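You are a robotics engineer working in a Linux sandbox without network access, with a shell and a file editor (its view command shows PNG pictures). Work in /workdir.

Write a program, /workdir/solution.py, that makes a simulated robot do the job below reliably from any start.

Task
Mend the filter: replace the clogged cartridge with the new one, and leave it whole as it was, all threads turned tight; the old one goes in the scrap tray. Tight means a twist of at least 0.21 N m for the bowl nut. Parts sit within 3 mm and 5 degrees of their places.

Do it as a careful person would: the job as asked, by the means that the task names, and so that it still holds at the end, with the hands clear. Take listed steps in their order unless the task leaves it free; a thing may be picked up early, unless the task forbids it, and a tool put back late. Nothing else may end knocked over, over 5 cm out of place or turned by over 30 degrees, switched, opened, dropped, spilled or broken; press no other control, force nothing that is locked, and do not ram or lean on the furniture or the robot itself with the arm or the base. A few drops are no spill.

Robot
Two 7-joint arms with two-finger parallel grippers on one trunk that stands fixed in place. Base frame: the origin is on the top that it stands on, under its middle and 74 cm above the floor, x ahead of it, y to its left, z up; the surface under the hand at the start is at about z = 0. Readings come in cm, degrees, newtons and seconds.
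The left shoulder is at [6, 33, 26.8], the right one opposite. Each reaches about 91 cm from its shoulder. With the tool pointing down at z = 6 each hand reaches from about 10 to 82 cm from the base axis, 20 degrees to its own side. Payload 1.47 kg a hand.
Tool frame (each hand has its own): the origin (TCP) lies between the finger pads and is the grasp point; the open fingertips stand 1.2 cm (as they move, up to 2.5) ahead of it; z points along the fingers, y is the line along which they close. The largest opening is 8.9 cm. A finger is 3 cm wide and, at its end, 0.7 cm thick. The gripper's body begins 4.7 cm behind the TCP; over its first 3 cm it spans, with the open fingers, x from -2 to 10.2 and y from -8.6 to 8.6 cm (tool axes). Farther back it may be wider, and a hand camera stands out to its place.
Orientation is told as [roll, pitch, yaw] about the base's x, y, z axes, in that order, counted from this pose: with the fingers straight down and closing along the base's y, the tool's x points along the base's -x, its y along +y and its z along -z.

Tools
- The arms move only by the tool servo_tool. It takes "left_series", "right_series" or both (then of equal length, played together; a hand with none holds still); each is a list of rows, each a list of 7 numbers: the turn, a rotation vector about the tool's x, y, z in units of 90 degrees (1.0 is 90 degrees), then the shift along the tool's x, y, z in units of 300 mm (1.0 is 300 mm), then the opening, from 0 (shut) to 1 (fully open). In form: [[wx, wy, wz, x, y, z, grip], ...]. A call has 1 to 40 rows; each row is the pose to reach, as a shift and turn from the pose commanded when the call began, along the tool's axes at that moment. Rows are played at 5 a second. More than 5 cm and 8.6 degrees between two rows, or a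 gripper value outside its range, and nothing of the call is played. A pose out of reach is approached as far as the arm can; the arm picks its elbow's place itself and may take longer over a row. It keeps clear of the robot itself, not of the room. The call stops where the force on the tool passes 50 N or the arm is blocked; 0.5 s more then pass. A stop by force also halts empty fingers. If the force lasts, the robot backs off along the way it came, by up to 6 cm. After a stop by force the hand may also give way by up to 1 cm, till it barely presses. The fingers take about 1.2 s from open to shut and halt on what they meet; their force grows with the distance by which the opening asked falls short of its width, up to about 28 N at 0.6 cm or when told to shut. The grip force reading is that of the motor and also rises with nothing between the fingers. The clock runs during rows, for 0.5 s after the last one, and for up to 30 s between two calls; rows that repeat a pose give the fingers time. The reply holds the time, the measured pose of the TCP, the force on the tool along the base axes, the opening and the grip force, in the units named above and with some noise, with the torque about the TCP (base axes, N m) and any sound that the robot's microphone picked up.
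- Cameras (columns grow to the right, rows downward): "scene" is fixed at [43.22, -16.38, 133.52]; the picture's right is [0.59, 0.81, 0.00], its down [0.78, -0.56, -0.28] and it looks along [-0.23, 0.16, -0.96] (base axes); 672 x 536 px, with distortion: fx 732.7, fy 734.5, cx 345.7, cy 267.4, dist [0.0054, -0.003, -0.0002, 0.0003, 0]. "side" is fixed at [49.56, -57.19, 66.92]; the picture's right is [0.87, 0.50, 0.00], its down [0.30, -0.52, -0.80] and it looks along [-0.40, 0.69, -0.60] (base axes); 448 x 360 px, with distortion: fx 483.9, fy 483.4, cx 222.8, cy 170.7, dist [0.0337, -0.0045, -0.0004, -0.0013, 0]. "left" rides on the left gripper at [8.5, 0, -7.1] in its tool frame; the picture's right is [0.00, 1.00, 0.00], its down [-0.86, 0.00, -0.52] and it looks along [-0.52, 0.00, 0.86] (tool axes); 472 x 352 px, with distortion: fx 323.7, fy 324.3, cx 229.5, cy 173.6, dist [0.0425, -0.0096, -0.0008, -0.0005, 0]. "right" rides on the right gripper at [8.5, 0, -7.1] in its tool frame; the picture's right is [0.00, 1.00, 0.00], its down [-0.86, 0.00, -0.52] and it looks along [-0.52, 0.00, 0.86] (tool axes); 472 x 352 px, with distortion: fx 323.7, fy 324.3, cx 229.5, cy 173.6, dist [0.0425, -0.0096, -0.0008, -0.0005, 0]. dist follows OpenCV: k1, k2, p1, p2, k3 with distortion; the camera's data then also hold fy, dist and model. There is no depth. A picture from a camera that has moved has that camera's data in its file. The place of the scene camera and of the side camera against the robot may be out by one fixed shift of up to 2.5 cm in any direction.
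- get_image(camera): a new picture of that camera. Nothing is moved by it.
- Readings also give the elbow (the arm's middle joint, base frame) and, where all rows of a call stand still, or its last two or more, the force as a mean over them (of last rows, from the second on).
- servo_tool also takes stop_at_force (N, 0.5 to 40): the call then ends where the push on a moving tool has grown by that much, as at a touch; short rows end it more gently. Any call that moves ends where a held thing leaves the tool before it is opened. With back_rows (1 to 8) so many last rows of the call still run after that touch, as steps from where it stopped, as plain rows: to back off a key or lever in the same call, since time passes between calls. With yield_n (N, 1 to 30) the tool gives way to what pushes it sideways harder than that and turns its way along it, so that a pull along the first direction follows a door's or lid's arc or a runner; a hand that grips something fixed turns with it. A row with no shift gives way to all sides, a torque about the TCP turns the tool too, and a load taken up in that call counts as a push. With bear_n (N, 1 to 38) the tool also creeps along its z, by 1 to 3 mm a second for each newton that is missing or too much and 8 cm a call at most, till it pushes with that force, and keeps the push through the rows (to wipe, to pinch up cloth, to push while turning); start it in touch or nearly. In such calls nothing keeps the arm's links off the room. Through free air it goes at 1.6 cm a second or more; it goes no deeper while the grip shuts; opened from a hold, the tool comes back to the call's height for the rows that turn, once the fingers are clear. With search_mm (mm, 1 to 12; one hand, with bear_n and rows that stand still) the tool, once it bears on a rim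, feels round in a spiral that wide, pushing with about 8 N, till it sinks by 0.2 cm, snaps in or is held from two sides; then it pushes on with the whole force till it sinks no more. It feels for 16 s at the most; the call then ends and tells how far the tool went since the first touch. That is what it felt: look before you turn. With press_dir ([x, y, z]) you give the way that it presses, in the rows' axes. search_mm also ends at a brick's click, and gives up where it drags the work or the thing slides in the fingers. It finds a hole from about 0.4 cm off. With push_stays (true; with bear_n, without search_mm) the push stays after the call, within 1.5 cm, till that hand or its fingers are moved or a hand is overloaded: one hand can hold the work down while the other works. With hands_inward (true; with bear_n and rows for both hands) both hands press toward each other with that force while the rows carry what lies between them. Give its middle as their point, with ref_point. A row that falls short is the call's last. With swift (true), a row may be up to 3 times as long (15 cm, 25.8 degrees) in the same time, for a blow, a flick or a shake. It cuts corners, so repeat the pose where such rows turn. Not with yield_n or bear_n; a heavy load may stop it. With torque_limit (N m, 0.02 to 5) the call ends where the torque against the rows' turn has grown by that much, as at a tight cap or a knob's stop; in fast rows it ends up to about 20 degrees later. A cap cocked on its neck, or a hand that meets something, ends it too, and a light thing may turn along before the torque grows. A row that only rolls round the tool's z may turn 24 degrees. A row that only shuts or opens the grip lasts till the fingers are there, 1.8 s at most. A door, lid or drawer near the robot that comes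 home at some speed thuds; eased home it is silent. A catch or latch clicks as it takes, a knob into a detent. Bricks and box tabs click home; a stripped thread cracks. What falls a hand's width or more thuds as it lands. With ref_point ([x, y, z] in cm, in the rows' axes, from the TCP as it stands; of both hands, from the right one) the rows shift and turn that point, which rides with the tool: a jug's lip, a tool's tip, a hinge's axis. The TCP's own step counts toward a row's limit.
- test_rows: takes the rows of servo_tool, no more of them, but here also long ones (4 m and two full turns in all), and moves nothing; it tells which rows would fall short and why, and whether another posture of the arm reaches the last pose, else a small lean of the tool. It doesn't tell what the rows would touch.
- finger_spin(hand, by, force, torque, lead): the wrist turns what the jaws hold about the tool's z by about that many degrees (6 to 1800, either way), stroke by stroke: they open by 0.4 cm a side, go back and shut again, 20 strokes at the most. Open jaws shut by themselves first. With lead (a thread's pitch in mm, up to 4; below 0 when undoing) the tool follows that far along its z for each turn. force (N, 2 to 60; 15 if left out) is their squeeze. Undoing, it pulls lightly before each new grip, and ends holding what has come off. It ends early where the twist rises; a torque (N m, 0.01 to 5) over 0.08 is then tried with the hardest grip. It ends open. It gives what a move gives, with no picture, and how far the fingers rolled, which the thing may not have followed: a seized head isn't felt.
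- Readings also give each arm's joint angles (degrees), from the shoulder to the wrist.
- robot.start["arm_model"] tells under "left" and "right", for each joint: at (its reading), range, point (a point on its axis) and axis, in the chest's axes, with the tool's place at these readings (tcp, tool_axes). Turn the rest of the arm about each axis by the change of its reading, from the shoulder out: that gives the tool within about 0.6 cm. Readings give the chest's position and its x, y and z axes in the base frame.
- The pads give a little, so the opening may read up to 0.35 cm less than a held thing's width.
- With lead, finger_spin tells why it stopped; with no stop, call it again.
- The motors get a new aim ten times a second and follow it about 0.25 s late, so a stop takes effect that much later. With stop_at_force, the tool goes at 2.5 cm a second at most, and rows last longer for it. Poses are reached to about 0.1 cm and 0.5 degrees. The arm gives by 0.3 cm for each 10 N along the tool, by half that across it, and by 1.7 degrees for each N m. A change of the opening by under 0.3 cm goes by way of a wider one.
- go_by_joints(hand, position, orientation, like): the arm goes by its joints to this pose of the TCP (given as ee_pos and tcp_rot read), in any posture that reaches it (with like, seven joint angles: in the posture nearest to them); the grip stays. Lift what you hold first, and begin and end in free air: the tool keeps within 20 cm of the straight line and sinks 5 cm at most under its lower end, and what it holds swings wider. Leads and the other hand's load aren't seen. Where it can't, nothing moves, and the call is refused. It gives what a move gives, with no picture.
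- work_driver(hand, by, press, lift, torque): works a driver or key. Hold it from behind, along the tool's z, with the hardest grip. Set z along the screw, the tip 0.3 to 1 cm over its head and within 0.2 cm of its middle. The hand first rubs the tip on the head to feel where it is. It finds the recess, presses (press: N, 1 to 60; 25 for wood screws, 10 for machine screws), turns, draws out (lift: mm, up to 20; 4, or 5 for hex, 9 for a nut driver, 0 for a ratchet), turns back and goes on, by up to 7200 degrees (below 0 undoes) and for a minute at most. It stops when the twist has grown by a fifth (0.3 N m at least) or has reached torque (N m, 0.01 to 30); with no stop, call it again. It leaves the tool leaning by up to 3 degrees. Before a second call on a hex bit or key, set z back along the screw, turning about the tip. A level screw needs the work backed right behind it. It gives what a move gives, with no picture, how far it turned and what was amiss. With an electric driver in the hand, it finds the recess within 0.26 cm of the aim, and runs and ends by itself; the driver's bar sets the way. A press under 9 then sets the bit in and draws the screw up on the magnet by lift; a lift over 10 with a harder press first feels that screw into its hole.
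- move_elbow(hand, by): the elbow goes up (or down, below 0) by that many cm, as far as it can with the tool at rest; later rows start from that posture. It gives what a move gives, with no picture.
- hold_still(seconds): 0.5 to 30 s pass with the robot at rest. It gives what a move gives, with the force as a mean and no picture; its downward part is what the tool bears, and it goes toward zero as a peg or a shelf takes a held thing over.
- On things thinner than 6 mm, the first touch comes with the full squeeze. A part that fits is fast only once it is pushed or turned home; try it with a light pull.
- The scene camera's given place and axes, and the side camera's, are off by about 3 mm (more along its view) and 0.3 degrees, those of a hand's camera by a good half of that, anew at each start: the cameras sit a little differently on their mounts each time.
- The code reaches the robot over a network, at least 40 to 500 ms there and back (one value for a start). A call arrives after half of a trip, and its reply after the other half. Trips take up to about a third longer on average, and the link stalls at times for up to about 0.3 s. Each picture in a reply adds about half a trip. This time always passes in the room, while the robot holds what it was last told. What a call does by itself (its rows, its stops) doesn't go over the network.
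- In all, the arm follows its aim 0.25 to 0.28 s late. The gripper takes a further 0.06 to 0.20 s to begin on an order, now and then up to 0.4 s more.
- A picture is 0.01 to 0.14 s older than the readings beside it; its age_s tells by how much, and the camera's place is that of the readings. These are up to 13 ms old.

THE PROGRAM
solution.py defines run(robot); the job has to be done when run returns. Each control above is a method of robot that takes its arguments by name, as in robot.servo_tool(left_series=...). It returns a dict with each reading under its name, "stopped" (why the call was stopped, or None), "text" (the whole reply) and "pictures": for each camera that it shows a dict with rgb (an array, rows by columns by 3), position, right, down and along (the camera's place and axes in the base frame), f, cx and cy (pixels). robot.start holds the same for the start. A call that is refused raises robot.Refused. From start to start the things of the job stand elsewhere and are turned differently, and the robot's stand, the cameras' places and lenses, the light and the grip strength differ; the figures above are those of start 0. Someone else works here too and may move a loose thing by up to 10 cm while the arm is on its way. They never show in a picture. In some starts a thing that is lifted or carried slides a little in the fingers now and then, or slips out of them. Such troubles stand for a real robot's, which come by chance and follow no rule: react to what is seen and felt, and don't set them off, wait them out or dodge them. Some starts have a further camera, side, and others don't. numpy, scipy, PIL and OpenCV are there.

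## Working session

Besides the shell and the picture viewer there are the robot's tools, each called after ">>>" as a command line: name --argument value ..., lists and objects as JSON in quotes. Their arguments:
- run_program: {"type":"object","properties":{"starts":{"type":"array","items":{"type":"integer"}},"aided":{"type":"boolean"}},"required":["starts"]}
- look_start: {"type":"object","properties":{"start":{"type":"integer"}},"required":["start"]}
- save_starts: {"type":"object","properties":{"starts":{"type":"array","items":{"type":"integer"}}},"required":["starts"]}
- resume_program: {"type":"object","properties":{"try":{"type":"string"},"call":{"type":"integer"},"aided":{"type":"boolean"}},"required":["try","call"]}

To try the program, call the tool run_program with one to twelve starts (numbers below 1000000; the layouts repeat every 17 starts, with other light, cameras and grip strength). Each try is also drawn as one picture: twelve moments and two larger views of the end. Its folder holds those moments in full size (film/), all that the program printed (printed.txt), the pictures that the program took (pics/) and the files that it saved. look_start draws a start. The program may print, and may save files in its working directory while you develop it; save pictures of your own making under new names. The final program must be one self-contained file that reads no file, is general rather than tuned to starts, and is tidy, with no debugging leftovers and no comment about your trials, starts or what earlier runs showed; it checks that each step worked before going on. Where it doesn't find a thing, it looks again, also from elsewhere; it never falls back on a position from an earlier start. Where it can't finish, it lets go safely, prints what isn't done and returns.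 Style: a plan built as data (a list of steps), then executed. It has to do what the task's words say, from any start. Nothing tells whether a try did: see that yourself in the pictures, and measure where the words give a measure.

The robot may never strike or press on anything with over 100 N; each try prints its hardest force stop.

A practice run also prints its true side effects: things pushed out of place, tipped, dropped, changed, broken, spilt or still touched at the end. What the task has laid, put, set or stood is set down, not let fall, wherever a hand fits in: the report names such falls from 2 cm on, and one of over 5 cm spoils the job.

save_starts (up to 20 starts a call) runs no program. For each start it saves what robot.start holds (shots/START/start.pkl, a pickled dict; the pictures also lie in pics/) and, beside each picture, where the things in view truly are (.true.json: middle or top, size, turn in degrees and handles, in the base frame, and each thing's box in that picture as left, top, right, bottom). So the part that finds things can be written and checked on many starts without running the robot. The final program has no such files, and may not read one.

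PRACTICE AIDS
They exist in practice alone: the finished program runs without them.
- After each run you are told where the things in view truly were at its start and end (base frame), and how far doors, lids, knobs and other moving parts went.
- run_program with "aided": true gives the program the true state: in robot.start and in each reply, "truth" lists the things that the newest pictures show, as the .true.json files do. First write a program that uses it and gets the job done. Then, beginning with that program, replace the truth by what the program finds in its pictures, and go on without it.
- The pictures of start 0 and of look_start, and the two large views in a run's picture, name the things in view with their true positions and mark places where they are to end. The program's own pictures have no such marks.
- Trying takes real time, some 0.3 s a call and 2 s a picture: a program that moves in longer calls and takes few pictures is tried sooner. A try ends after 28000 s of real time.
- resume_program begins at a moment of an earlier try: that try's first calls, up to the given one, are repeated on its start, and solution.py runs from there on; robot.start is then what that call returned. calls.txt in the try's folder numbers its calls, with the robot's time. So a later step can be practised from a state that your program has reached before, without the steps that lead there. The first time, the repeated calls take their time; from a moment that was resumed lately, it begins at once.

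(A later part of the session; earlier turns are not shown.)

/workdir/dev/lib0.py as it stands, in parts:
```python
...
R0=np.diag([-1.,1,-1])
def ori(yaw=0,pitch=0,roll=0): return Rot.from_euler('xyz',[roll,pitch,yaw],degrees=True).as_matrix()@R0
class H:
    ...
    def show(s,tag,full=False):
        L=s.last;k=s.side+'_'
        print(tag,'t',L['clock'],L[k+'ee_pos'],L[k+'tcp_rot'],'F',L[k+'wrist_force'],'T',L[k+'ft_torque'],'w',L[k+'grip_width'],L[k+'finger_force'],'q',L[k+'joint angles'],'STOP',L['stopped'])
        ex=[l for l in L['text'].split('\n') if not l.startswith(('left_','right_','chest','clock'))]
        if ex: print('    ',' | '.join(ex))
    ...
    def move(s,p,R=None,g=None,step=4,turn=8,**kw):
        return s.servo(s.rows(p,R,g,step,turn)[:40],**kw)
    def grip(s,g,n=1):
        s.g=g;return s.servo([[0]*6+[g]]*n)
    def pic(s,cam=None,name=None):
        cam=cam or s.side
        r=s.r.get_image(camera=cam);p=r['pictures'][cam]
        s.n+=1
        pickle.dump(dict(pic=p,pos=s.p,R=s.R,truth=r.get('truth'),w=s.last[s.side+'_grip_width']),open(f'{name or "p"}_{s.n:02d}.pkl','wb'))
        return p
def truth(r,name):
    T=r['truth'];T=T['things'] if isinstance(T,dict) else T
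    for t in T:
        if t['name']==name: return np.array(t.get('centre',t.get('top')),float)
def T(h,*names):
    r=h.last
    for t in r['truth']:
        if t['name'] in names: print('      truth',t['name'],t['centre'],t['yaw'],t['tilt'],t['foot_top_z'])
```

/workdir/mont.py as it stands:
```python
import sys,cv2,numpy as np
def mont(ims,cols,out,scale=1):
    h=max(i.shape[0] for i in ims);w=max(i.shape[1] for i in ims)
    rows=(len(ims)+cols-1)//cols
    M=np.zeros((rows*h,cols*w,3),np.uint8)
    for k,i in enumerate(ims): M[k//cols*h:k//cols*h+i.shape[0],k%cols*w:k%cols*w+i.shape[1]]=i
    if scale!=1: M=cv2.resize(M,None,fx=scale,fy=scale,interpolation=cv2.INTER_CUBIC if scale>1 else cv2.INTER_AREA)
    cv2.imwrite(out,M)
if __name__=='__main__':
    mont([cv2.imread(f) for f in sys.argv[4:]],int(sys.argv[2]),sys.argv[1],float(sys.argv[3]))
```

>>> resume_program --try "runs/003_start1" --call 14 --aided true

```text
start 1: the program ran to its end; ended at 183 s after 3 calls; force stops 0; side effects: vf nut is still touched; picture: runs/004_start1/film.png
truly, at the start (base frame, cm): new cartridge middle [20.5, 7.3, 2.8], turned 99.0 degrees; filter bowl middle [45.0, 11.0, 7.2], turned -180.0 degrees; bowl nut middle [45.0, 11.0, 11.2], turned -180.0 degrees; clogged cartridge middle [45.0, 11.0, 6.8], turned 180.0 degrees; scrap top [67.0, 10.0, 0.4], turned 180.0 degrees; vacuum filter leaflet middle [57.3, -23.8, 13.3], turned -170.0 degrees; scrap tray middle [67.0, 10.0, 1.8], turned 180.0 degrees
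truly, at the end (base frame, cm): new cartridge middle [20.5, 7.3, 2.8], turned 99.0 degrees; filter bowl middle [45.0, 11.0, 7.2], turned -180.0 degrees; bowl nut middle [45.0, 11.0, 12.3], turned -165.0 degrees; clogged cartridge middle [45.0, 11.0, 6.8], turned 180.0 degrees; scrap top [67.0, 10.0, 0.4], turned 180.0 degrees; scrap tray middle [67.0, 10.0, 1.8], turned 180.0 degrees; vacuum filter leaflet middle [57.3, -23.8, 13.3], turned -170.0 degrees
spin t 183.2 [44.99, 11.06, 14.09] [-0.2, 0.4, -60.6] F [0.2, 0.1, 0.0] T [-0.05, 0.03, 0.0] w 2.9 28.1 q [21.1, 2.7, 8.3, 129.1, -0.5, 48.7, 149.1] STOP it has come off its thread and is still held
     fingers rolled: -890.0 | strokes: 6 | stopped: it has come off its thread and is still held
      truth bowl nut [45.0, 11.0, 12.3] -165.0 1 [11.4, 13.2]
```

```bash
cd /workdir; cat runs/004_start1/calls.txt | tail -4
cat > dev/t1.py <<'E'
def run(robot):
    h=H(robot,'left');h.g=0
    c=np.array([45,11,0.]);Z=np.array([0,0,1.])
    h.move(c+Z*18,step=1);h.show('up');h.pic()
    R=ori(0)
    h.move(c+Z*20,R);h.show('up');h.pic()
    n=np.array([40,22,0.]);b=np.array([50,23,0.])
    h.move(n+Z*20,R);h.move(n+Z*4,R);h.pic()
    h.move(n+Z*2,R,step=.15,stop_at_force=3);h.show('nut down');T(h,'bowl nut')
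    h.grip(.55);h.show('open');h.move(n+Z*8,R);h.pic();T(h,'bowl nut')
    h.move(n+Z*18,R,g=1);h.pic();h.move(c+Z*18,R);h.move(c+Z*14,R);h.pic()
    h.move(c+Z*9.5,R,step=1,stop_at_force=5);h.show('bowl');h.pic()
    h.grip(0);h.show('grip');h.pic()
    h.move(c+Z*19,R,step=.5,stop_at_force=15);h.show('up');h.pic();T(h,'filter bowl','clogged cartridge')
    h.move(b+Z*19,R);h.move(b+Z*7,R);h.pic()
    h.move(b+Z*4.5,R,step=.15,stop_at_force=3);h.show('bowl down');T(h,'filter bowl')
    h.grip(1);h.move(b+Z*11,R);h.pic();h.move(b+Z*18,R);h.pic();h.move(c+Z*18,R);h.move(c+Z*14,R);h.pic()
    h.move(c+Z*9.5,R,step=1,stop_at_force=5);h.show('cart');h.pic()
    h.grip(0);h.show('grip');h.pic()
    h.move(c+Z*19,R,step=.5,stop_at_force=15);h.show('up');h.pic();T(h,'filter bowl','clogged cartridge')
    t=np.array([67,10,0.])
    h.move(t+Z*19,R);h.move(t+Z*7,R);h.pic()
    h.move(t+Z*4.5,R,step=.15,stop_at_force=3);h.show('cart down');T(h,'clogged cartridge')
    h.grip(1);h.move(t+Z*11,R);h.pic();h.move(t+Z*18,R);h.move(c+Z*18,R);h.move(c+Z*14,R);h.pic()
    h.move(c+Z*14+[5,0,0],R);h.pic()
    h.move(c+Z*14+[-6,0,0],R);h.move(c+Z*9+[-6,0,0],ori(0,-25));h.pic()
    h.move(c+Z*20+[-12,0,0],R);h.pic()
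    h.pic('side');h.pic('scene')
    n=truth(robot.start,'new cartridge')*[1,1,0]
    h.move(n+Z*20,R);h.pic();h.move(n+Z*10,R);h.show('new');h.pic()
E
cat dev/lib0.py dev/t1.py > solution.py
```

```text
14 109.0 s get_image
15 183.2 s finger_spin
16 183.2 s get_image
17 183.3 s get_image
```

>>> resume_program --try "runs/004_start1" --call 17 --aided true

```text
start 1: the program ran to its end; ended at 251 s after 64 calls; force stops 0; side effects: none; picture: runs/005_start1/film.png
truly, at the start (base frame, cm): new cartridge middle [20.5, 7.3, 2.8], turned 99.0 degrees; filter bowl middle [45.0, 11.0, 7.2], turned -180.0 degrees; bowl nut middle [45.0, 11.0, 11.2], turned -180.0 degrees; clogged cartridge middle [45.0, 11.0, 6.8], turned 180.0 degrees; scrap top [67.0, 10.0, 0.4], turned 180.0 degrees; vacuum filter leaflet middle [57.3, -23.8, 13.3], turned -170.0 degrees; scrap tray middle [67.0, 10.0, 1.8], turned 180.0 degrees
truly, at the end (base frame, cm): new cartridge middle [20.5, 7.3, 2.8], turned 99.0 degrees; filter bowl middle [50.1, 23.1, 3.2], turned -180.0 degrees; bowl nut middle [40.0, 22.0, 0.9], turned -104.0 degrees; clogged cartridge middle [67.0, 9.9, 3.2], turned 179.0 degrees; scrap top [67.0, 10.0, 0.4], turned 180.0 degrees; vacuum filter leaflet middle [57.3, -23.8, 13.3], turned -170.0 degrees; scrap tray middle [67.0, 10.0, 1.8], turned 180.0 degrees
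ruth clogged cartridge [45.0, 11.0, 6.8] 180.0 0 [4.0, 9.5]
bowl down t 215.5 [50.07, 23.08, 5.57] [0.1, -0.1, 0.0] F [-0.6, -0.5, 0.3] T [-0.02, 0.05, -0.05] w 5.43 27.3 q [-93.9, -50.8, 101.8, 127.4, 61.7, 59.3, 150.8] STOP stopped in row 12 (left hand): the force on the tool changed by as much as was asked; the commanded pose now lies on the row's line, as far along as the tool got
     left joints allow a turn about the tool's z of: [360.0, -30.0] | stopped in row 12 (left hand): the force on the tool changed by as much as was asked; the commanded pose now lies on the row's line, as far along as the tool got
      truth filter bowl [50.1, 23.1, 3.2] -180.0 0 [0.0, 6.3]
cart t 223.8 [45.01, 10.96, 9.43] [-0.2, -0.1, -0.1] F [-0.2, -0.3, -0.1] T [-0.01, 0.01, -0.03] w 8.88 0.0 q [-72.6, -52.8, 93.2, 127.1, 60.5, 66.4, 167.5] STOP None
     left joints allow a turn about the tool's z of: [360.0, -10.0]
grip t 226.1 [45.02, 10.94, 9.45] [0.0, 0.1, 0.2] F [1.2, 0.9, 0.5] T [0.0, -0.03, -0.01] w 4.01 27.2 q [-72.8, -52.9, 93.2, 126.8, 60.2, 66.7, 168.1] STOP None
     left joints allow a turn about the tool's z of: [360.0, -10.0]
up t 230.7 [45.03, 11.0, 19.08] [0.0, 0.0, -0.2] F [-0.1, 0.3, -0.4] T [0.0, 0.04, 0.01] w 4.01 27.3 q [-67.8, -50.1, 79.6, 121.3, 50.6, 77.6, 171.4] STOP None
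     left joints allow a turn about the tool's z of: [360.0, -10.0]
      truth filter bowl [50.1, 23.1, 3.2] -180.0 0 [0.0, 6.3]
      truth clogged cartridge [45.0, 11.0, 16.4] 180.0 0 [13.6, 19.1]
cart down t 236.4 [66.99, 9.91, 5.87] [0.0, 0.0, -0.2] F [-0.2, -0.9, 0.0] T [0.03, 0.01, 0.0] w 4.01 27.2 q [-120.1, -72.4, 107.6, 73.2, 67.8, 79.1, 171.4] STOP stopped in row 10 (left hand): the force on the tool changed by as much as was asked; the commanded pose now lies on the row's line, as far along as the tool got
     left joints allow a turn about the tool's z of: [360.0, 0.0] | stopped in row 10 (left hand): the force on the tool changed by as much as was asked; the commanded pose now lies on the row's line, as far along as the tool got
      truth clogged cartridge [67.0, 9.9, 3.2] 180.0 0 [0.4, 5.9]
new t 250.8 [28.72, 9.62, 19.84] [-0.1, -0.1, -0.2] F [0.4, 0.5, -0.2] T [-0.01, 0.01, -0.01] w 8.88 0.0 q [-36.9, -73.5, 59.9, 141.7, 56.4, 94.2, 175.4] STOP None
     left hand out of reach, approached as far as the arm can: row 1 (row 1: the arm would meet the robot's body; short by 3.1 cm and 0.0 degrees) | left joints allow a turn about the tool's z of: [360.0, 0.0]
```

```bash
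cd /workdir; grep -v "joints allow" runs/005_start1/printed.txt | cut -c1-220 | head -14; python3 - <<'E'
import pickle,glob,cv2
from mont import mont
ims=[]
for f in sorted(glob.glob('runs/005_start1/p_*.pkl')):
    d=pickle.load(open(f,'rb'));im=d['pic']['rgb'][:,:,::-1].copy()
    if im.shape[0]!=352: continue
    cv2.putText(im,f[-6:-4],(5,20),0,.7,(0,255,0),2);ims.append(im)
mont(ims,4,'v/a.png');print(len(ims))
E
```

```text
up t 184.7 [44.98, 11.0, 18.01] [-0.2, 0.4, -60.6] F [0.5, -0.5, -0.2] T [0.01, 0.01, 0.01] w 2.88 27.2 q [21.1, -0.7, 8.4, 125.9, 0.1, 55.2, 148.7] STOP None
up t 188.8 [45.02, 10.94, 19.99] [0.1, -0.1, -0.2] F [0.5, -0.1, 0.8] T [0.01, -0.01, -0.02] w 2.88 27.9 q [-68.3, -52.8, 77.9, 120.1, 52.0, 80.8, 170.3] STOP None
nut down t 194.7 [40.0, 21.98, 2.63] [-0.1, -0.1, 0.1] F [0.2, -1.0, 0.8] T [0.01, 0.02, -0.01] w 2.88 28.2 q [-73.0, -51.9, 96.4, 146.1, 71.0, 55.8, 149.1] STOP stopped in row 12 (left hand): the force on the tool chang
      truth bowl nut [40.0, 22.0, 0.9] -104.0 0 [0.0, 1.8]
open t 195.9 [40.01, 21.98, 2.63] [0.3, 0.2, 0.1] F [0.3, -0.3, 0.1] T [-0.01, -0.05, 0.01] w 4.88 0.1 q [-73.1, -52.1, 96.5, 145.8, 70.5, 56.1, 149.6] STOP None
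      truth bowl nut [40.0, 22.0, 0.9] -104.0 0 [0.0, 1.8]
bowl t 203.1 [45.01, 11.05, 9.54] [0.1, 0.0, -0.1] F [-0.6, 0.2, 0.2] T [0.0, 0.0, -0.01] w 8.88 0.1 q [-72.5, -54.7, 92.3, 126.8, 61.4, 68.1, 167.0] STOP None
grip t 205.2 [45.0, 11.02, 9.56] [0.1, 0.0, -0.1] F [0.1, -0.3, 0.1] T [0.01, 0.01, 0.03] w 5.43 27.4 q [-72.4, -54.7, 92.3, 126.8, 61.4, 68.1, 167.0] STOP None
up t 209.7 [45.05, 11.04, 18.95] [-0.3, 0.3, -0.1] F [0.0, 0.0, 0.2] T [0.03, 0.01, -0.02] w 5.43 26.8 q [-68.3, -50.8, 79.6, 121.2, 51.5, 78.3, 170.8] STOP None
      truth filter bowl [45.0, 11.0, 16.6] 180.0 1 [13.4, 19.7]
      truth clogged cartridge [45.0, 11.0, 6.8] 180.0 0 [4.0, 9.5]
bowl down t 215.5 [50.07, 23.08, 5.57] [0.1, -0.1, 0.0] F [-0.6, -0.5, 0.3] T [-0.02, 0.05, -0.05] w 5.43 27.3 q [-93.9, -50.8, 101.8, 127.4, 61.7, 59.3, 150.8] STOP stopped in row 12 (left hand): the force on the tool c
      truth filter bowl [50.1, 23.1, 3.2] -180.0 0 [0.0, 6.3]
cart t 223.8 [45.01, 10.96, 9.43] [-0.2, -0.1, -0.1] F [-0.2, -0.3, -0.1] T [-0.01, 0.01, -0.03] w 8.88 0.0 q [-72.6, -52.8, 93.2, 127.1, 60.5, 66.4, 167.5] STOP None
24
```

View /workdir/v/a.png

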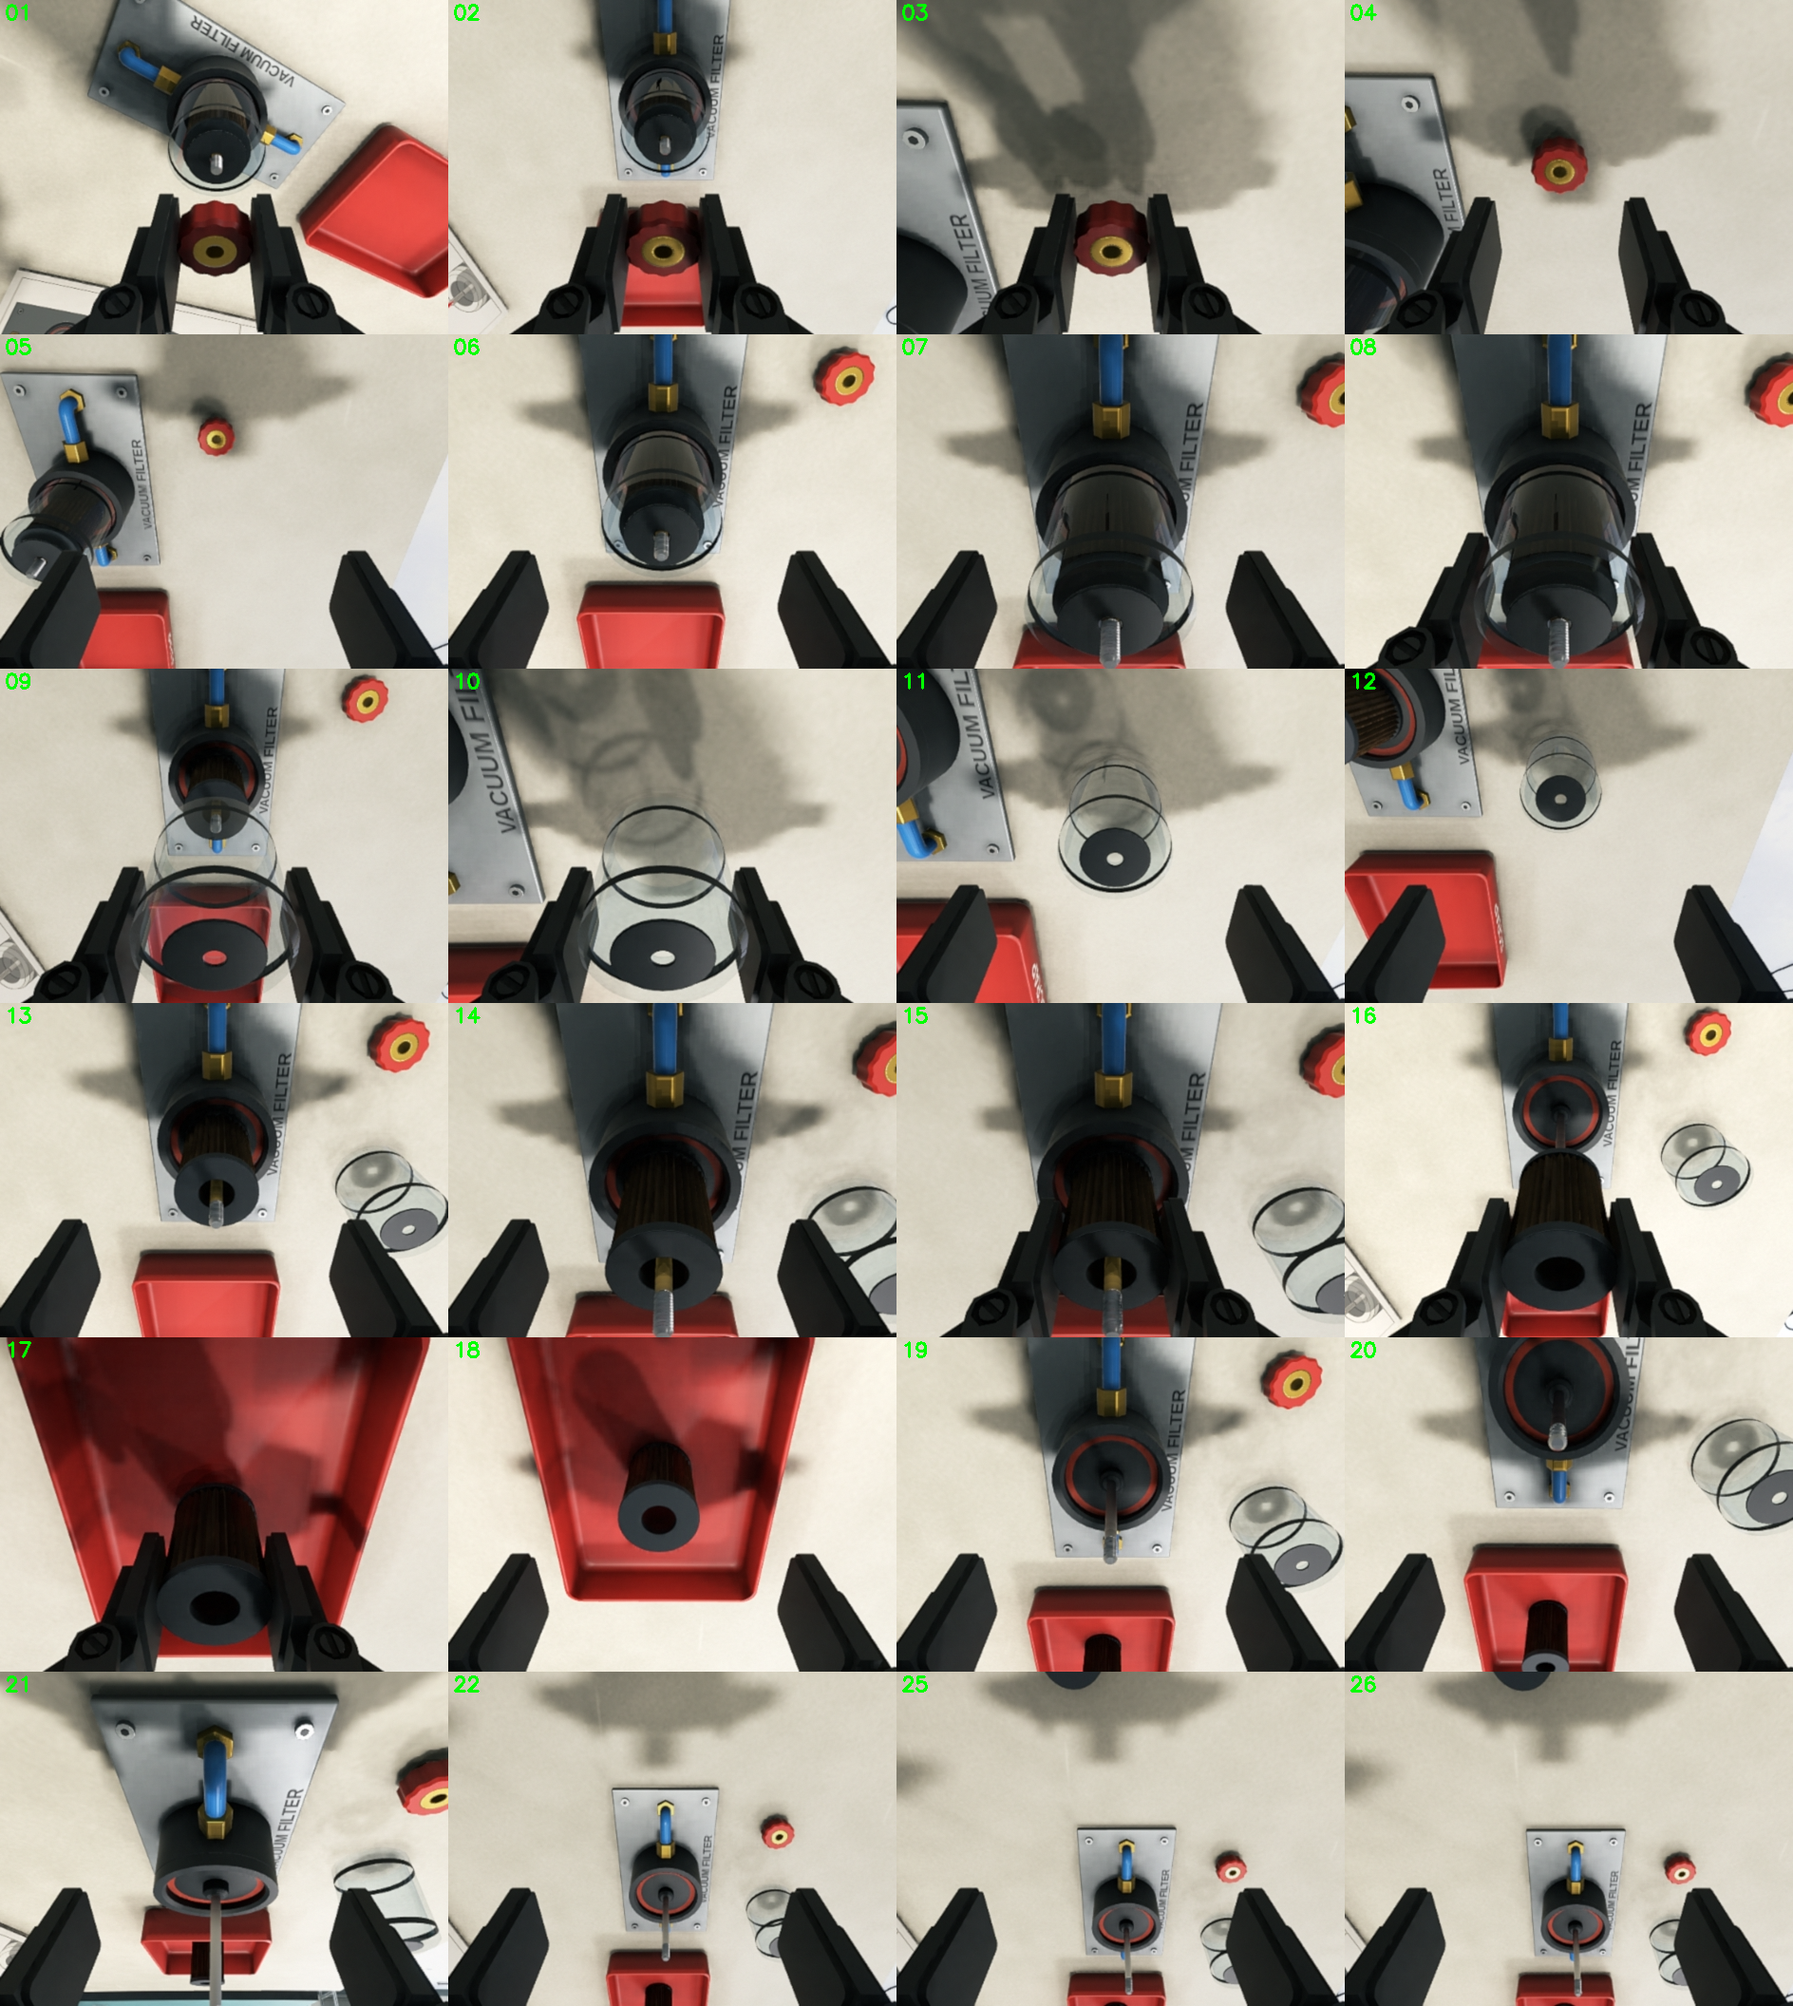

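```bash
cd /workdir; cat > dev/t1.py <<'E'
import time
def run(robot):
    for side in ('left','right'):
        h=H(robot,side)
        for name,z in (('bowl nut',9.5),('new cartridge',5.5),('scrap',6)):
            c=truth(robot.start,name);c[2]=z
            for yaw in range(-180,180,30):
                R=ori(yaw)
                d=h.R.T@(c-h.p);w=Rot.from_matrix(h.R.T@R).as_rotvec(degrees=True)
                t=time.time()
                r=robot.test_rows(**{side+'_series':[[*map(float,w/90),*map(float,d/30),1.0]]})
                print(side,name,yaw,round(time.time()-t,1),r['text'].replace('\n',' | '))
    print({k:v for k,v in r.items() if k!='truth'})
E
cat dev/lib0.py dev/t1.py > solution.py
```

```text
(no output)
```

>>> run_program --starts '[12]' --aided true

```text
start 12: the program ran to its end; ended at 32 s after 72 calls; force stops 0; side effects: none; picture: runs/006_start12/film.png
truly, at the start (base frame, cm): new cartridge middle [2.0, -17.4, 2.8], turned -26.0 degrees; filter bowl middle [9.0, -5.0, 7.2], turned -90.0 degrees; bowl nut middle [9.0, -5.0, 11.2], turned -90.0 degrees; clogged cartridge middle [9.0, -5.0, 6.8], turned -90.0 degrees; scrap top [10.0, 17.0, 0.4], turned -90.0 degrees; vacuum filter leaflet middle [40.9, -9.6, 13.3], turned -107.0 degrees; torch middle [53.0, -62.5, 2.2], turned -35.0 degrees
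truly, at the end (base frame, cm): new cartridge middle [2.0, -17.4, 2.8], turned -26.0 degrees; filter bowl middle [9.0, -5.0, 7.2], turned -90.0 degrees; bowl nut middle [9.0, -5.0, 11.2], turned -90.0 degrees; clogged cartridge middle [9.0, -5.0, 6.8], turned -90.0 degrees; scrap top [10.0, 17.0, 0.4], turned -90.0 degrees; vacuum filter leaflet middle [40.9, -9.6, 13.3], turned -107.0 degrees; torch middle [53.0, -62.5, 2.2], turned -35.0 degrees
0.9 right hand would fall short: row 1 (row 1: the arm would meet the robot's body; short by 22.1 cm and 53.0 degrees; no clear posture reaches the last pose from here; it does with the tool turned by [-13.0, -7.0, 0.0] degrees about the base axes)
right new cartridge 150 0.9 right hand would fall short: row 1 (row 1: the arm would meet the robot's body; short by 15.2 cm and 46.0 degrees; another posture of the arm reaches the last pose)
right scrap -180 1.1 right hand would fall short: row 1 (row 1: joint 2, 7 at its end (1 is at the shoulder); short by 46.5 cm and 127.0 degrees; another posture of the arm reaches the last pose)
right scrap -150 0.6 right hand would fall short: row 1 (row 1: joint 2, 7 at its end (1 is at the shoulder); short by 44.9 cm and 103.0 degrees; another posture of the arm reaches the last pose)
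right scrap -120 0.6 right hand would fall short: row 1 (row 1: the arm would meet the robot's body; short by 45.2 cm and 82.0 degrees; another posture of the arm reaches the last pose)
right scrap -90 0.6 right hand would fall short: row 1 (row 1: the arm would meet the robot's body; short by 45.4 cm and 62.0 degrees; no clear posture reaches the last pose from here; it does with the tool turned by [0.0, 15.0, 0.0] degrees about the base axes)
right scrap -60 0.5 right hand would fall short: row 1 (row 1: the arm would meet the robot's body; short by 46.0 cm and 42.0 degrees; no clear posture reaches the last pose from here; it does with the tool turned by [4.0, 14.0, 0.0] degrees about the base axes)
right scrap -30 0.7 right hand would fall short: row 1 (row 1: the arm would meet the robot's body; short by 41.0 cm and 19.0 degrees; another posture of the arm reaches the last pose)
right scrap 0 0.5 right hand would fall short: row 1 (row 1: the arm would meet the robot's body; short by 34.9 cm and 0.0 degrees; another posture of the arm reaches the last pose)
right scrap 30 0.6 right hand would fall short: row 1 (row 1: the arm would meet the robot's body; short by 20.7 cm and 10.0 degrees; another posture of the arm reaches the last pose)
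right scrap 60 0.5 right hand would fall short: row 1 (row 1: the arm would meet the robot's body; short by 2.2 cm and 2.0 degrees; another posture of the arm reaches the last pose)
right scrap 90 0.5 every row is in reach
right scrap 120 0.5 every row is in reach
right scrap 150 0.5 every row is in reach
{'stopped': None, 'text': 'every row is in reach', 'every row is in reach': '', 'pictures': {}}
```

```bash
cd /workdir; sed -E 's/(left|right) hand would fall short: row 1 \(row 1://; s/short by [0-9.]+ cm and [0-9.]+ degrees;//; s/\(1 is at the shoulder\)//; s/another posture of the arm reaches the last pose/OK/; s/no clear posture reaches the last pose from here/NO/; s/it does with the tool turned by//; s/degrees about the base axes//; s/the arm would meet//' runs/006_start12/printed.txt | head -60; python3 mont.py v/a.png 2 2 shots/12/pics/000_side.png shots/0/pics/000_side.png shots/2/pics/000_side.png shots/8/pics/000_side.png
```

```text
left bowl nut -180 1.0  joint 2, 7 at its end ;  OK)
left bowl nut -150 0.9  joint 2, 7 at its end ;  OK)
left bowl nut -120 0.3 every row is in reach
left bowl nut -90 0.5 every row is in reach
left bowl nut -60 0.5 every row is in reach
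left bowl nut -30 1.0   the robot's body;  NO;  [-13.0, 7.0, 0.0] )
left bowl nut 0 0.4 every row is in reach
left bowl nut 30 0.5 every row is in reach
left bowl nut 60 0.4 every row is in reach
left bowl nut 90 0.5 every row is in reach
left bowl nut 120 0.5 every row is in reach
left bowl nut 150 0.5 every row is in reach
left new cartridge -180 1.7  joint 7 at its end ;  NO;  [0.0, -15.0, 0.0] )
left new cartridge -150 0.9   the other arm;  NO;  [8.0, -13.0, 0.0] )
left new cartridge -120 0.8   the other arm;  NO;  [4.0, -14.0, 0.0] )
left new cartridge -90 0.9   the other arm;  NO;  [-11.0, -11.0, 0.0] )
left new cartridge -60 0.9   the other arm;  NO;  [8.0, -13.0, 0.0] )
left new cartridge -30 0.9   the other arm;  NO;  [-13.0, 7.0, 0.0] )
left new cartridge 0 0.7   the other arm;  NO;  [-15.0, 0.0, 0.0] )
left new cartridge 30 1.1   the other arm;  NO;  [-13.0, -8.0, 0.0] )
left new cartridge 60 1.1   the other arm;  NO;  [-7.0, -13.0, 0.0] )
left new cartridge 90 1.1   the other arm;  NO;  [-11.0, -11.0, 0.0] )
left new cartridge 120 1.1   the other arm;  NO;  [-13.0, -8.0, 0.0] )
left new cartridge 150 1.0   the other arm;  NO;  [4.0, -14.0, 0.0] )
left scrap -180 1.3  joint 2, 7 at its end ;  OK)
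left scrap -150 0.7  joint 2, 7 at its end ;  OK)
left scrap -120 0.4 every row is in reach
left scrap -90 0.8   the robot's body;  NO;  [0.0, 15.0, 0.0] )
left scrap -60 0.7   the robot's body;  NO;  [4.0, 14.0, 0.0] )
left scrap -30 0.6 every row is in reach
left scrap 0 0.8 every row is in reach
left scrap 30 0.6 every row is in reach
left scrap 60 0.9 every row is in reach
left scrap 90 0.9 every row is in reach
left scrap 120 1.0 every row is in reach
left scrap 150 1.2 every row is in reach
right bowl nut -180 1.3  joint 2, 7 at its end ;  OK)
right bowl nut -150 0.5  joint 2, 7 at its end ;  OK)
right bowl nut -120 0.7   the robot's body;  OK)
right bowl nut -90 0.8   the robot's body;  OK)
right bowl nut -60 0.8   the robot's body;  OK)
right bowl nut -30 0.8   the robot's body;  NO;  [-13.0, 8.0, 0.0] )
right bowl nut 0 0.8  joint 2, 7 at its end ;  OK)
right bowl nut 30 0.8 every row is in reach
right bowl nut 60 0.9 every row is in reach
right bowl nut 90 0.5 every row is in reach
right bowl nut 120 0.5 every row is in reach
right bowl nut 150 0.4 every row is in reach
right new cartridge -180 1.7   the robot's body;  OK)
right new cartridge -150 0.9   the robot's body;  OK)
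right new cartridge -120 0.9   the robot's body;  OK)
right new cartridge -90 0.9   the robot's body;  OK)
right new cartridge -60 0.7   the robot's body;  OK)
right new cartridge -30 0.6   the robot's body;  OK)
right new cartridge 0 0.8   the robot's body;  OK)
right new cartridge 30 0.8   the robot's body;  OK)
right new cartridge 60 0.9   the robot's body;  OK)
right new cartridge 90 0.9   the robot's body;  NO;  [-15.0, 0.0, 0.0] )
right new cartridge 120 0.9   the robot's body;  NO;  [-13.0, -7.0, 0.0] )
right new cartridge 150 0.9   the robot's body;  OK)
```

View /workdir/runs/006_start12/film.png

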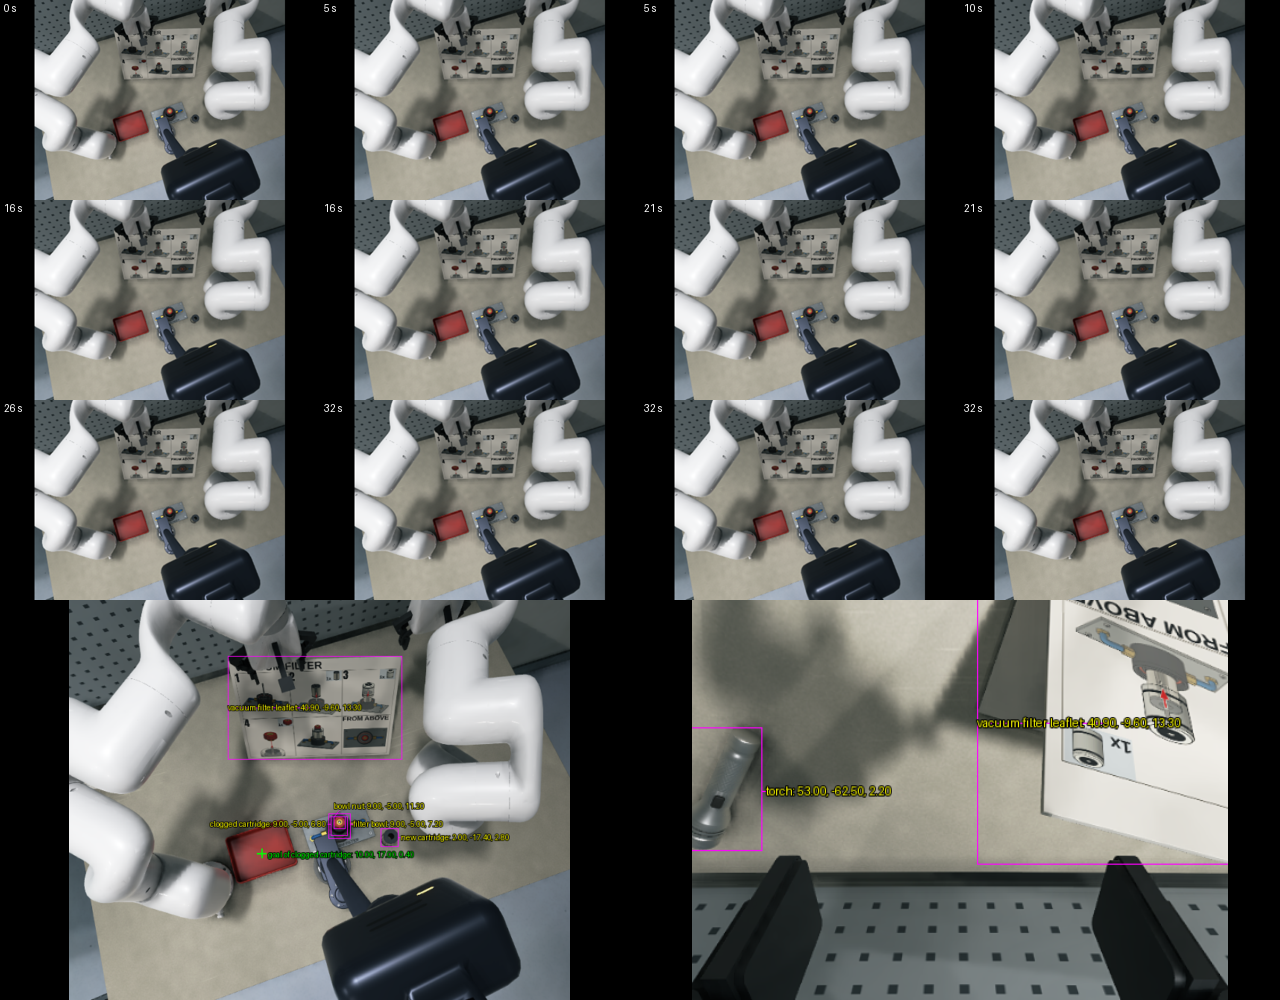

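>>> save_starts --starts '[17,18,19,20,21,22,23,24,25,26,27,28,29,30,31,32,33,1003,1009,1015]'

```text
shots/17: start.pkl, pics/000_scene.true.json, pics/000_right.true.json, pics/000_left.true.json, pics/000_side.true.json
start 18: the simulator could not run this start; take another
shots/19: start.pkl, pics/000_scene.true.json, pics/000_right.true.json, pics/000_left.true.json, pics/000_side.true.json
shots/20: start.pkl, pics/000_scene.true.json, pics/000_right.true.json, pics/000_left.true.json, pics/000_side.true.json
shots/21: start.pkl, pics/000_scene.true.json, pics/000_right.true.json, pics/000_left.true.json, pics/000_side.true.json
shots/22: start.pkl, pics/000_scene.true.json, pics/000_right.true.json, pics/000_left.true.json, pics/000_side.true.json
shots/23: start.pkl, pics/000_scene.true.json, pics/000_right.true.json, pics/000_left.true.json, pics/000_side.true.json
shots/24: start.pkl, pics/000_scene.true.json, pics/000_right.true.json, pics/000_left.true.json, pics/000_side.true.json
shots/25: start.pkl, pics/000_scene.true.json, pics/000_right.true.json, pics/000_left.true.json, pics/000_side.true.json
shots/26: start.pkl, pics/000_scene.true.json, pics/000_right.true.json, pics/000_left.true.json, pics/000_side.true.json
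shots/27: start.pkl, pics/000_scene.true.json, pics/000_right.true.json, pics/000_left.true.json, pics/000_side.true.json
shots/28: start.pkl, pics/000_scene.true.json, pics/000_right.true.json, pics/000_left.true.json, pics/000_side.true.json
shots/29: start.pkl, pics/000_scene.true.json, pics/000_right.true.json, pics/000_left.true.json, pics/000_side.true.json
shots/30: start.pkl, pics/000_scene.true.json, pics/000_right.true.json, pics/000_left.true.json, pics/000_side.true.json
shots/31: start.pkl, pics/000_scene.true.json, pics/000_right.true.json, pics/000_left.true.json, pics/000_side.true.json
shots/32: start.pkl, pics/000_scene.true.json, pics/000_right.true.json, pics/000_left.true.json, pics/000_side.true.json
shots/33: start.pkl, pics/000_scene.true.json, pics/000_right.true.json, pics/000_left.true.json, pics/000_side.true.json
shots/1003: start.pkl, pics/000_scene.true.json, pics/000_right.true.json, pics/000_left.true.json, pics/000_side.true.json
shots/1009: start.pkl, pics/000_scene.true.json, pics/000_right.true.json, pics/000_left.true.json, pics/000_side.true.json
shots/1015: start.pkl, pics/000_scene.true.json, pics/000_right.true.json, pics/000_left.true.json, pics/000_side.true.json
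```

```bash
cd /workdir; python3 - <<'E'
import pickle,json,numpy as np
from scipy.spatial.transform import Rotation as Rot
for i in [0,17,1003,3,20,9,26,12,29,1015,16,33]:
    s=pickle.load(open(f'shots/{i}/start.pkl','rb'))
    th={t['name']:t for t in json.load(open(f'shots/{i}/pics/000_scene.true.json'))['things']}
    print(i,list(s['pictures']),s['left_ee_pos'],s['right_ee_pos'],s['pictures']['scene']['position'],s['pictures']['scene']['f'],s['pictures']['left']['f'],s['pictures']['left']['cx'],th['new cartridge']['centre'])
np.set_printoptions(precision=2,suppress=True)
for i in (0,5,20):
  s=pickle.load(open(f'shots/{i}/start.pkl','rb'))
  for side in('left','right'):
    m=s['arm_model'][side];P=np.array(m['point']+[m['tcp']]);A=np.array(m['axis']+m['tool_axes'])
    for j in range(7):
        R=Rot.from_rotvec(-A[j]*m['at'][j],degrees=True).as_matrix()
        P[j+1:]=(P[j+1:]-P[j])@R.T+P[j];A[j+1:]=A[j+1:]@R.T
    print(side,(P-P[0]).round(2).tolist())
    if i==0: print(A.round(2).tolist())
E
```

```text
0 ['scene', 'right', 'left', 'side'] [37.29, 27.46, 39.98] [37.84, -10.03, 33.89] [ 43.22 -16.38 133.52] 732.7 323.7 229.5 [10.3, 20.6, 2.8]
17 ['scene', 'right', 'left', 'side'] [39.24, 24.57, 30.23] [38.41, -7.63, 31.72] [ 30.33 -12.95 100.1 ] 674.3 323.7 229.5 [10.3, 20.6, 2.8]
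1003 ['scene', 'right', 'left', 'side'] [33.56, 20.19, 39.17] [37.8, -10.24, 40.11] [ 24.8  -19.46  99.66] 688.0 323.7 229.5 [10.3, 20.6, 2.8]
3 ['scene', 'right', 'left', 'side'] [38.81, -5.19, 32.05] [35.35, -53.78, 40.59] [-13.06  -1.98 128.32] 732.7 323.7 229.5 [37.0, -37.6, 2.8]
20 ['scene', 'right', 'left', 'side'] [39.0, -3.42, 29.72] [33.43, -45.43, 36.6] [ 4.31 -6.45 97.49] 565.5 323.7 229.5 [37.0, -37.6, 2.8]
9 ['scene', 'right', 'left', 'side'] [43.25, 47.29, 29.8] [39.13, 1.04, 38.16] [-8.59  1.62 76.71] 337.7 323.7 229.5 [24.7, 25.8, 2.8]
26 ['scene', 'right', 'left', 'side'] [40.38, 44.38, 34.19] [46.28, 0.24, 33.36] [-10.01   2.9   76.  ] 330.7 323.7 229.5 [24.7, 25.8, 2.8]
12 ['scene', 'right', 'left', 'side'] [39.15, -1.04, 37.05] [39.46, -35.14, 32.91] [ -8.31   4.99 105.87] 505.6 323.7 229.5 [2.0, -17.4, 2.8]
29 ['scene', 'right', 'left', 'side'] [46.2, 2.55, 36.48] [43.85, -44.59, 34.6] [-16.38  -6.35 107.92] 520.3 323.7 229.5 [2.0, -17.4, 2.8]
1015 ['scene', 'right', 'left', 'side'] [31.88, 3.03, 40.6] [34.85, -30.43, 34.15] [ -4.83  14.46 102.53] 591.0 323.7 229.5 [2.0, -17.4, 2.8]
16 ['scene', 'right', 'left', 'side'] [39.04, -2.92, 27.62] [39.01, -50.87, 29.77] [-4.7  -7.19 96.86] 702.6 323.7 229.5 [26.6, -54.4, 2.8]
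33 ['scene', 'right', 'left', 'side'] [31.85, -3.22, 36.87] [33.6, -43.65, 38.23] [ 17.65 -16.63 101.63] 605.0 323.7 229.5 [26.6, -54.4, 2.8]
left [[0.0, 0.0, 0.0], [0.0, 0.0, 0.0], [0.0, 0.0, 29.3], [5.25, -0.0, 29.3], [-2.5, -0.0, 63.55], [-2.5, -0.0, 63.55], [-10.11, -0.0, 73.24], [-10.11, -0.01, 88.22]]
[[0.0, 0.0, -1.0], [-0.0, 1.0, 0.0], [0.0, -0.0, -1.0], [-0.0, 1.0, 0.0], [-0.0, 0.0, -1.0], [-0.0, 1.0, 0.0], [-0.0, 0.0, -1.0], [-1.0, -0.0, 0.0], [0.0, -1.0, -0.0], [0.0, -0.0, 1.0]]
right [[0.0, 0.0, 0.0], [0.0, 0.0, 0.0], [0.0, -0.0, 29.3], [5.25, 0.0, 29.3], [-2.5, -0.0, 63.54], [-2.5, -0.0, 63.54], [-10.11, -0.0, 73.24], [-10.11, 0.0, 88.22]]
[[0.0, 0.0, 1.0], [0.0, 1.0, 0.0], [0.0, -0.0, 1.0], [0.0, 1.0, 0.0], [-0.0, -0.0, 1.0], [0.0, 1.0, 0.0], [-0.0, 0.0, 1.0], [-1.0, -0.0, -0.0], [-0.0, -1.0, 0.0], [-0.0, 0.0, 1.0]]
left [[0.0, 0.0, 0.0], [0.0, 0.0, 0.0], [0.01, -0.0, 29.3], [5.26, 0.0, 29.31], [-2.49, -0.0, 63.56], [-2.49, -0.0, 63.56], [-10.09, -0.01, 73.26], [-10.09, -0.02, 88.24]]
right [[0.0, 0.0, 0.0], [0.0, 0.0, 0.0], [0.0, 0.01, 29.31], [5.25, -0.0, 29.3], [-2.51, -0.0, 63.56], [-2.51, -0.0, 63.56], [-10.11, -0.0, 73.26], [-10.11, -0.01, 88.24]]
left [[0.0, 0.0, 0.0], [0.0, 0.0, 0.0], [-0.0, -0.0, 29.3], [5.25, 0.0, 29.3], [-2.5, -0.0, 63.55], [-2.5, -0.0, 63.55], [-10.1, -0.0, 73.26], [-10.1, -0.0, 88.24]]
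right [[0.0, 0.0, 0.0], [0.0, 0.0, 0.0], [-0.0, 0.0, 29.3], [5.25, 0.0, 29.3], [-2.5, 0.0, 63.55], [-2.5, 0.0, 63.55], [-10.1, 0.0, 73.25], [-10.1, 0.0, 88.23]]
```

```bash
cd /workdir; cat > dev/t1.py <<'E'
def run(robot):
    k=0
    def shot(r):
        nonlocal k
        d={a:b for a,b in r.items() if a!='pictures'};d['pictures']={c:robot.get_image(camera=c)['pictures'][c] for c in('scene','side')}
        pickle.dump(d,open(f'm_{k}.pkl','wb'));k+=1
    import sys
    P=np.array([[0,0,0],[0,0,0],[0,0,29.3],[5.25,0,29.3],[-2.5,0,63.55],[-2.5,0,63.55],[-10.1,0,73.25]])
    def fk(q,side):
        R=np.eye(3);t=np.array([6,33 if side=='left' else -33,26.8])
        for j in range(7):
            Rj=Rot.from_euler('zy'[j%2],q[j],degrees=True).as_matrix()
            t=t+R@(P[j]-Rj@P[j]);R=R@Rj
        return t+R@[-10.1,0,88.25],R@np.diag([-1.,-1,1])
    def go(side,q):
        p,R=fk(q,side);sg=np.array([-1,1,-1,1,-1,1,-1]) if side=='left' else 1
        try:
            r=robot.go_by_joints(hand=side,position=p.tolist(),orientation=Rot.from_matrix(R@R0).as_euler('xyz',degrees=True).tolist(),like=(np.array(q,float)*sg).tolist())
        except robot.Refused as e:
            print('refused',side,q,e);return None
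        print(side,q,r['clock'],(np.array(r[side+'_joint angles'])*sg).tolist(),(r[side+'_ee_pos']-p).round(2),r['stopped'])
        return r
    def hand(r,side):
        nonlocal k
        d={a:b for a,b in r.items() if a!='pictures'};d['pictures']={side:robot.get_image(camera=side)['pictures'][side]}
        pickle.dump(d,open(f'm_{k}.pkl','wb'));k+=1
    go('right',[-10,10,0,70,0,100,0])
    r=go('right',[-10,35,0,70,90,95,-90])
    for q in ([0,-20,0,120,0,80,0],[-45,-20,0,120,0,80,0],[45,-20,0,120,0,80,90],[90,-20,0,140,0,60,0],[135,-20,0,140,0,60,0]):
        r=go('left',q)
        if r: shot(r);hand(r,'right')
    for q in ([-10,35,0,70,90,125,-90],[-10,35,0,70,120,115,-120],[30,25,0,70,100,150,-90]):
        r=go('right',q)
        if r: shot(r);hand(r,'right')
E
cat dev/lib0.py dev/t1.py > solution.py
```

```text
(no output)
```

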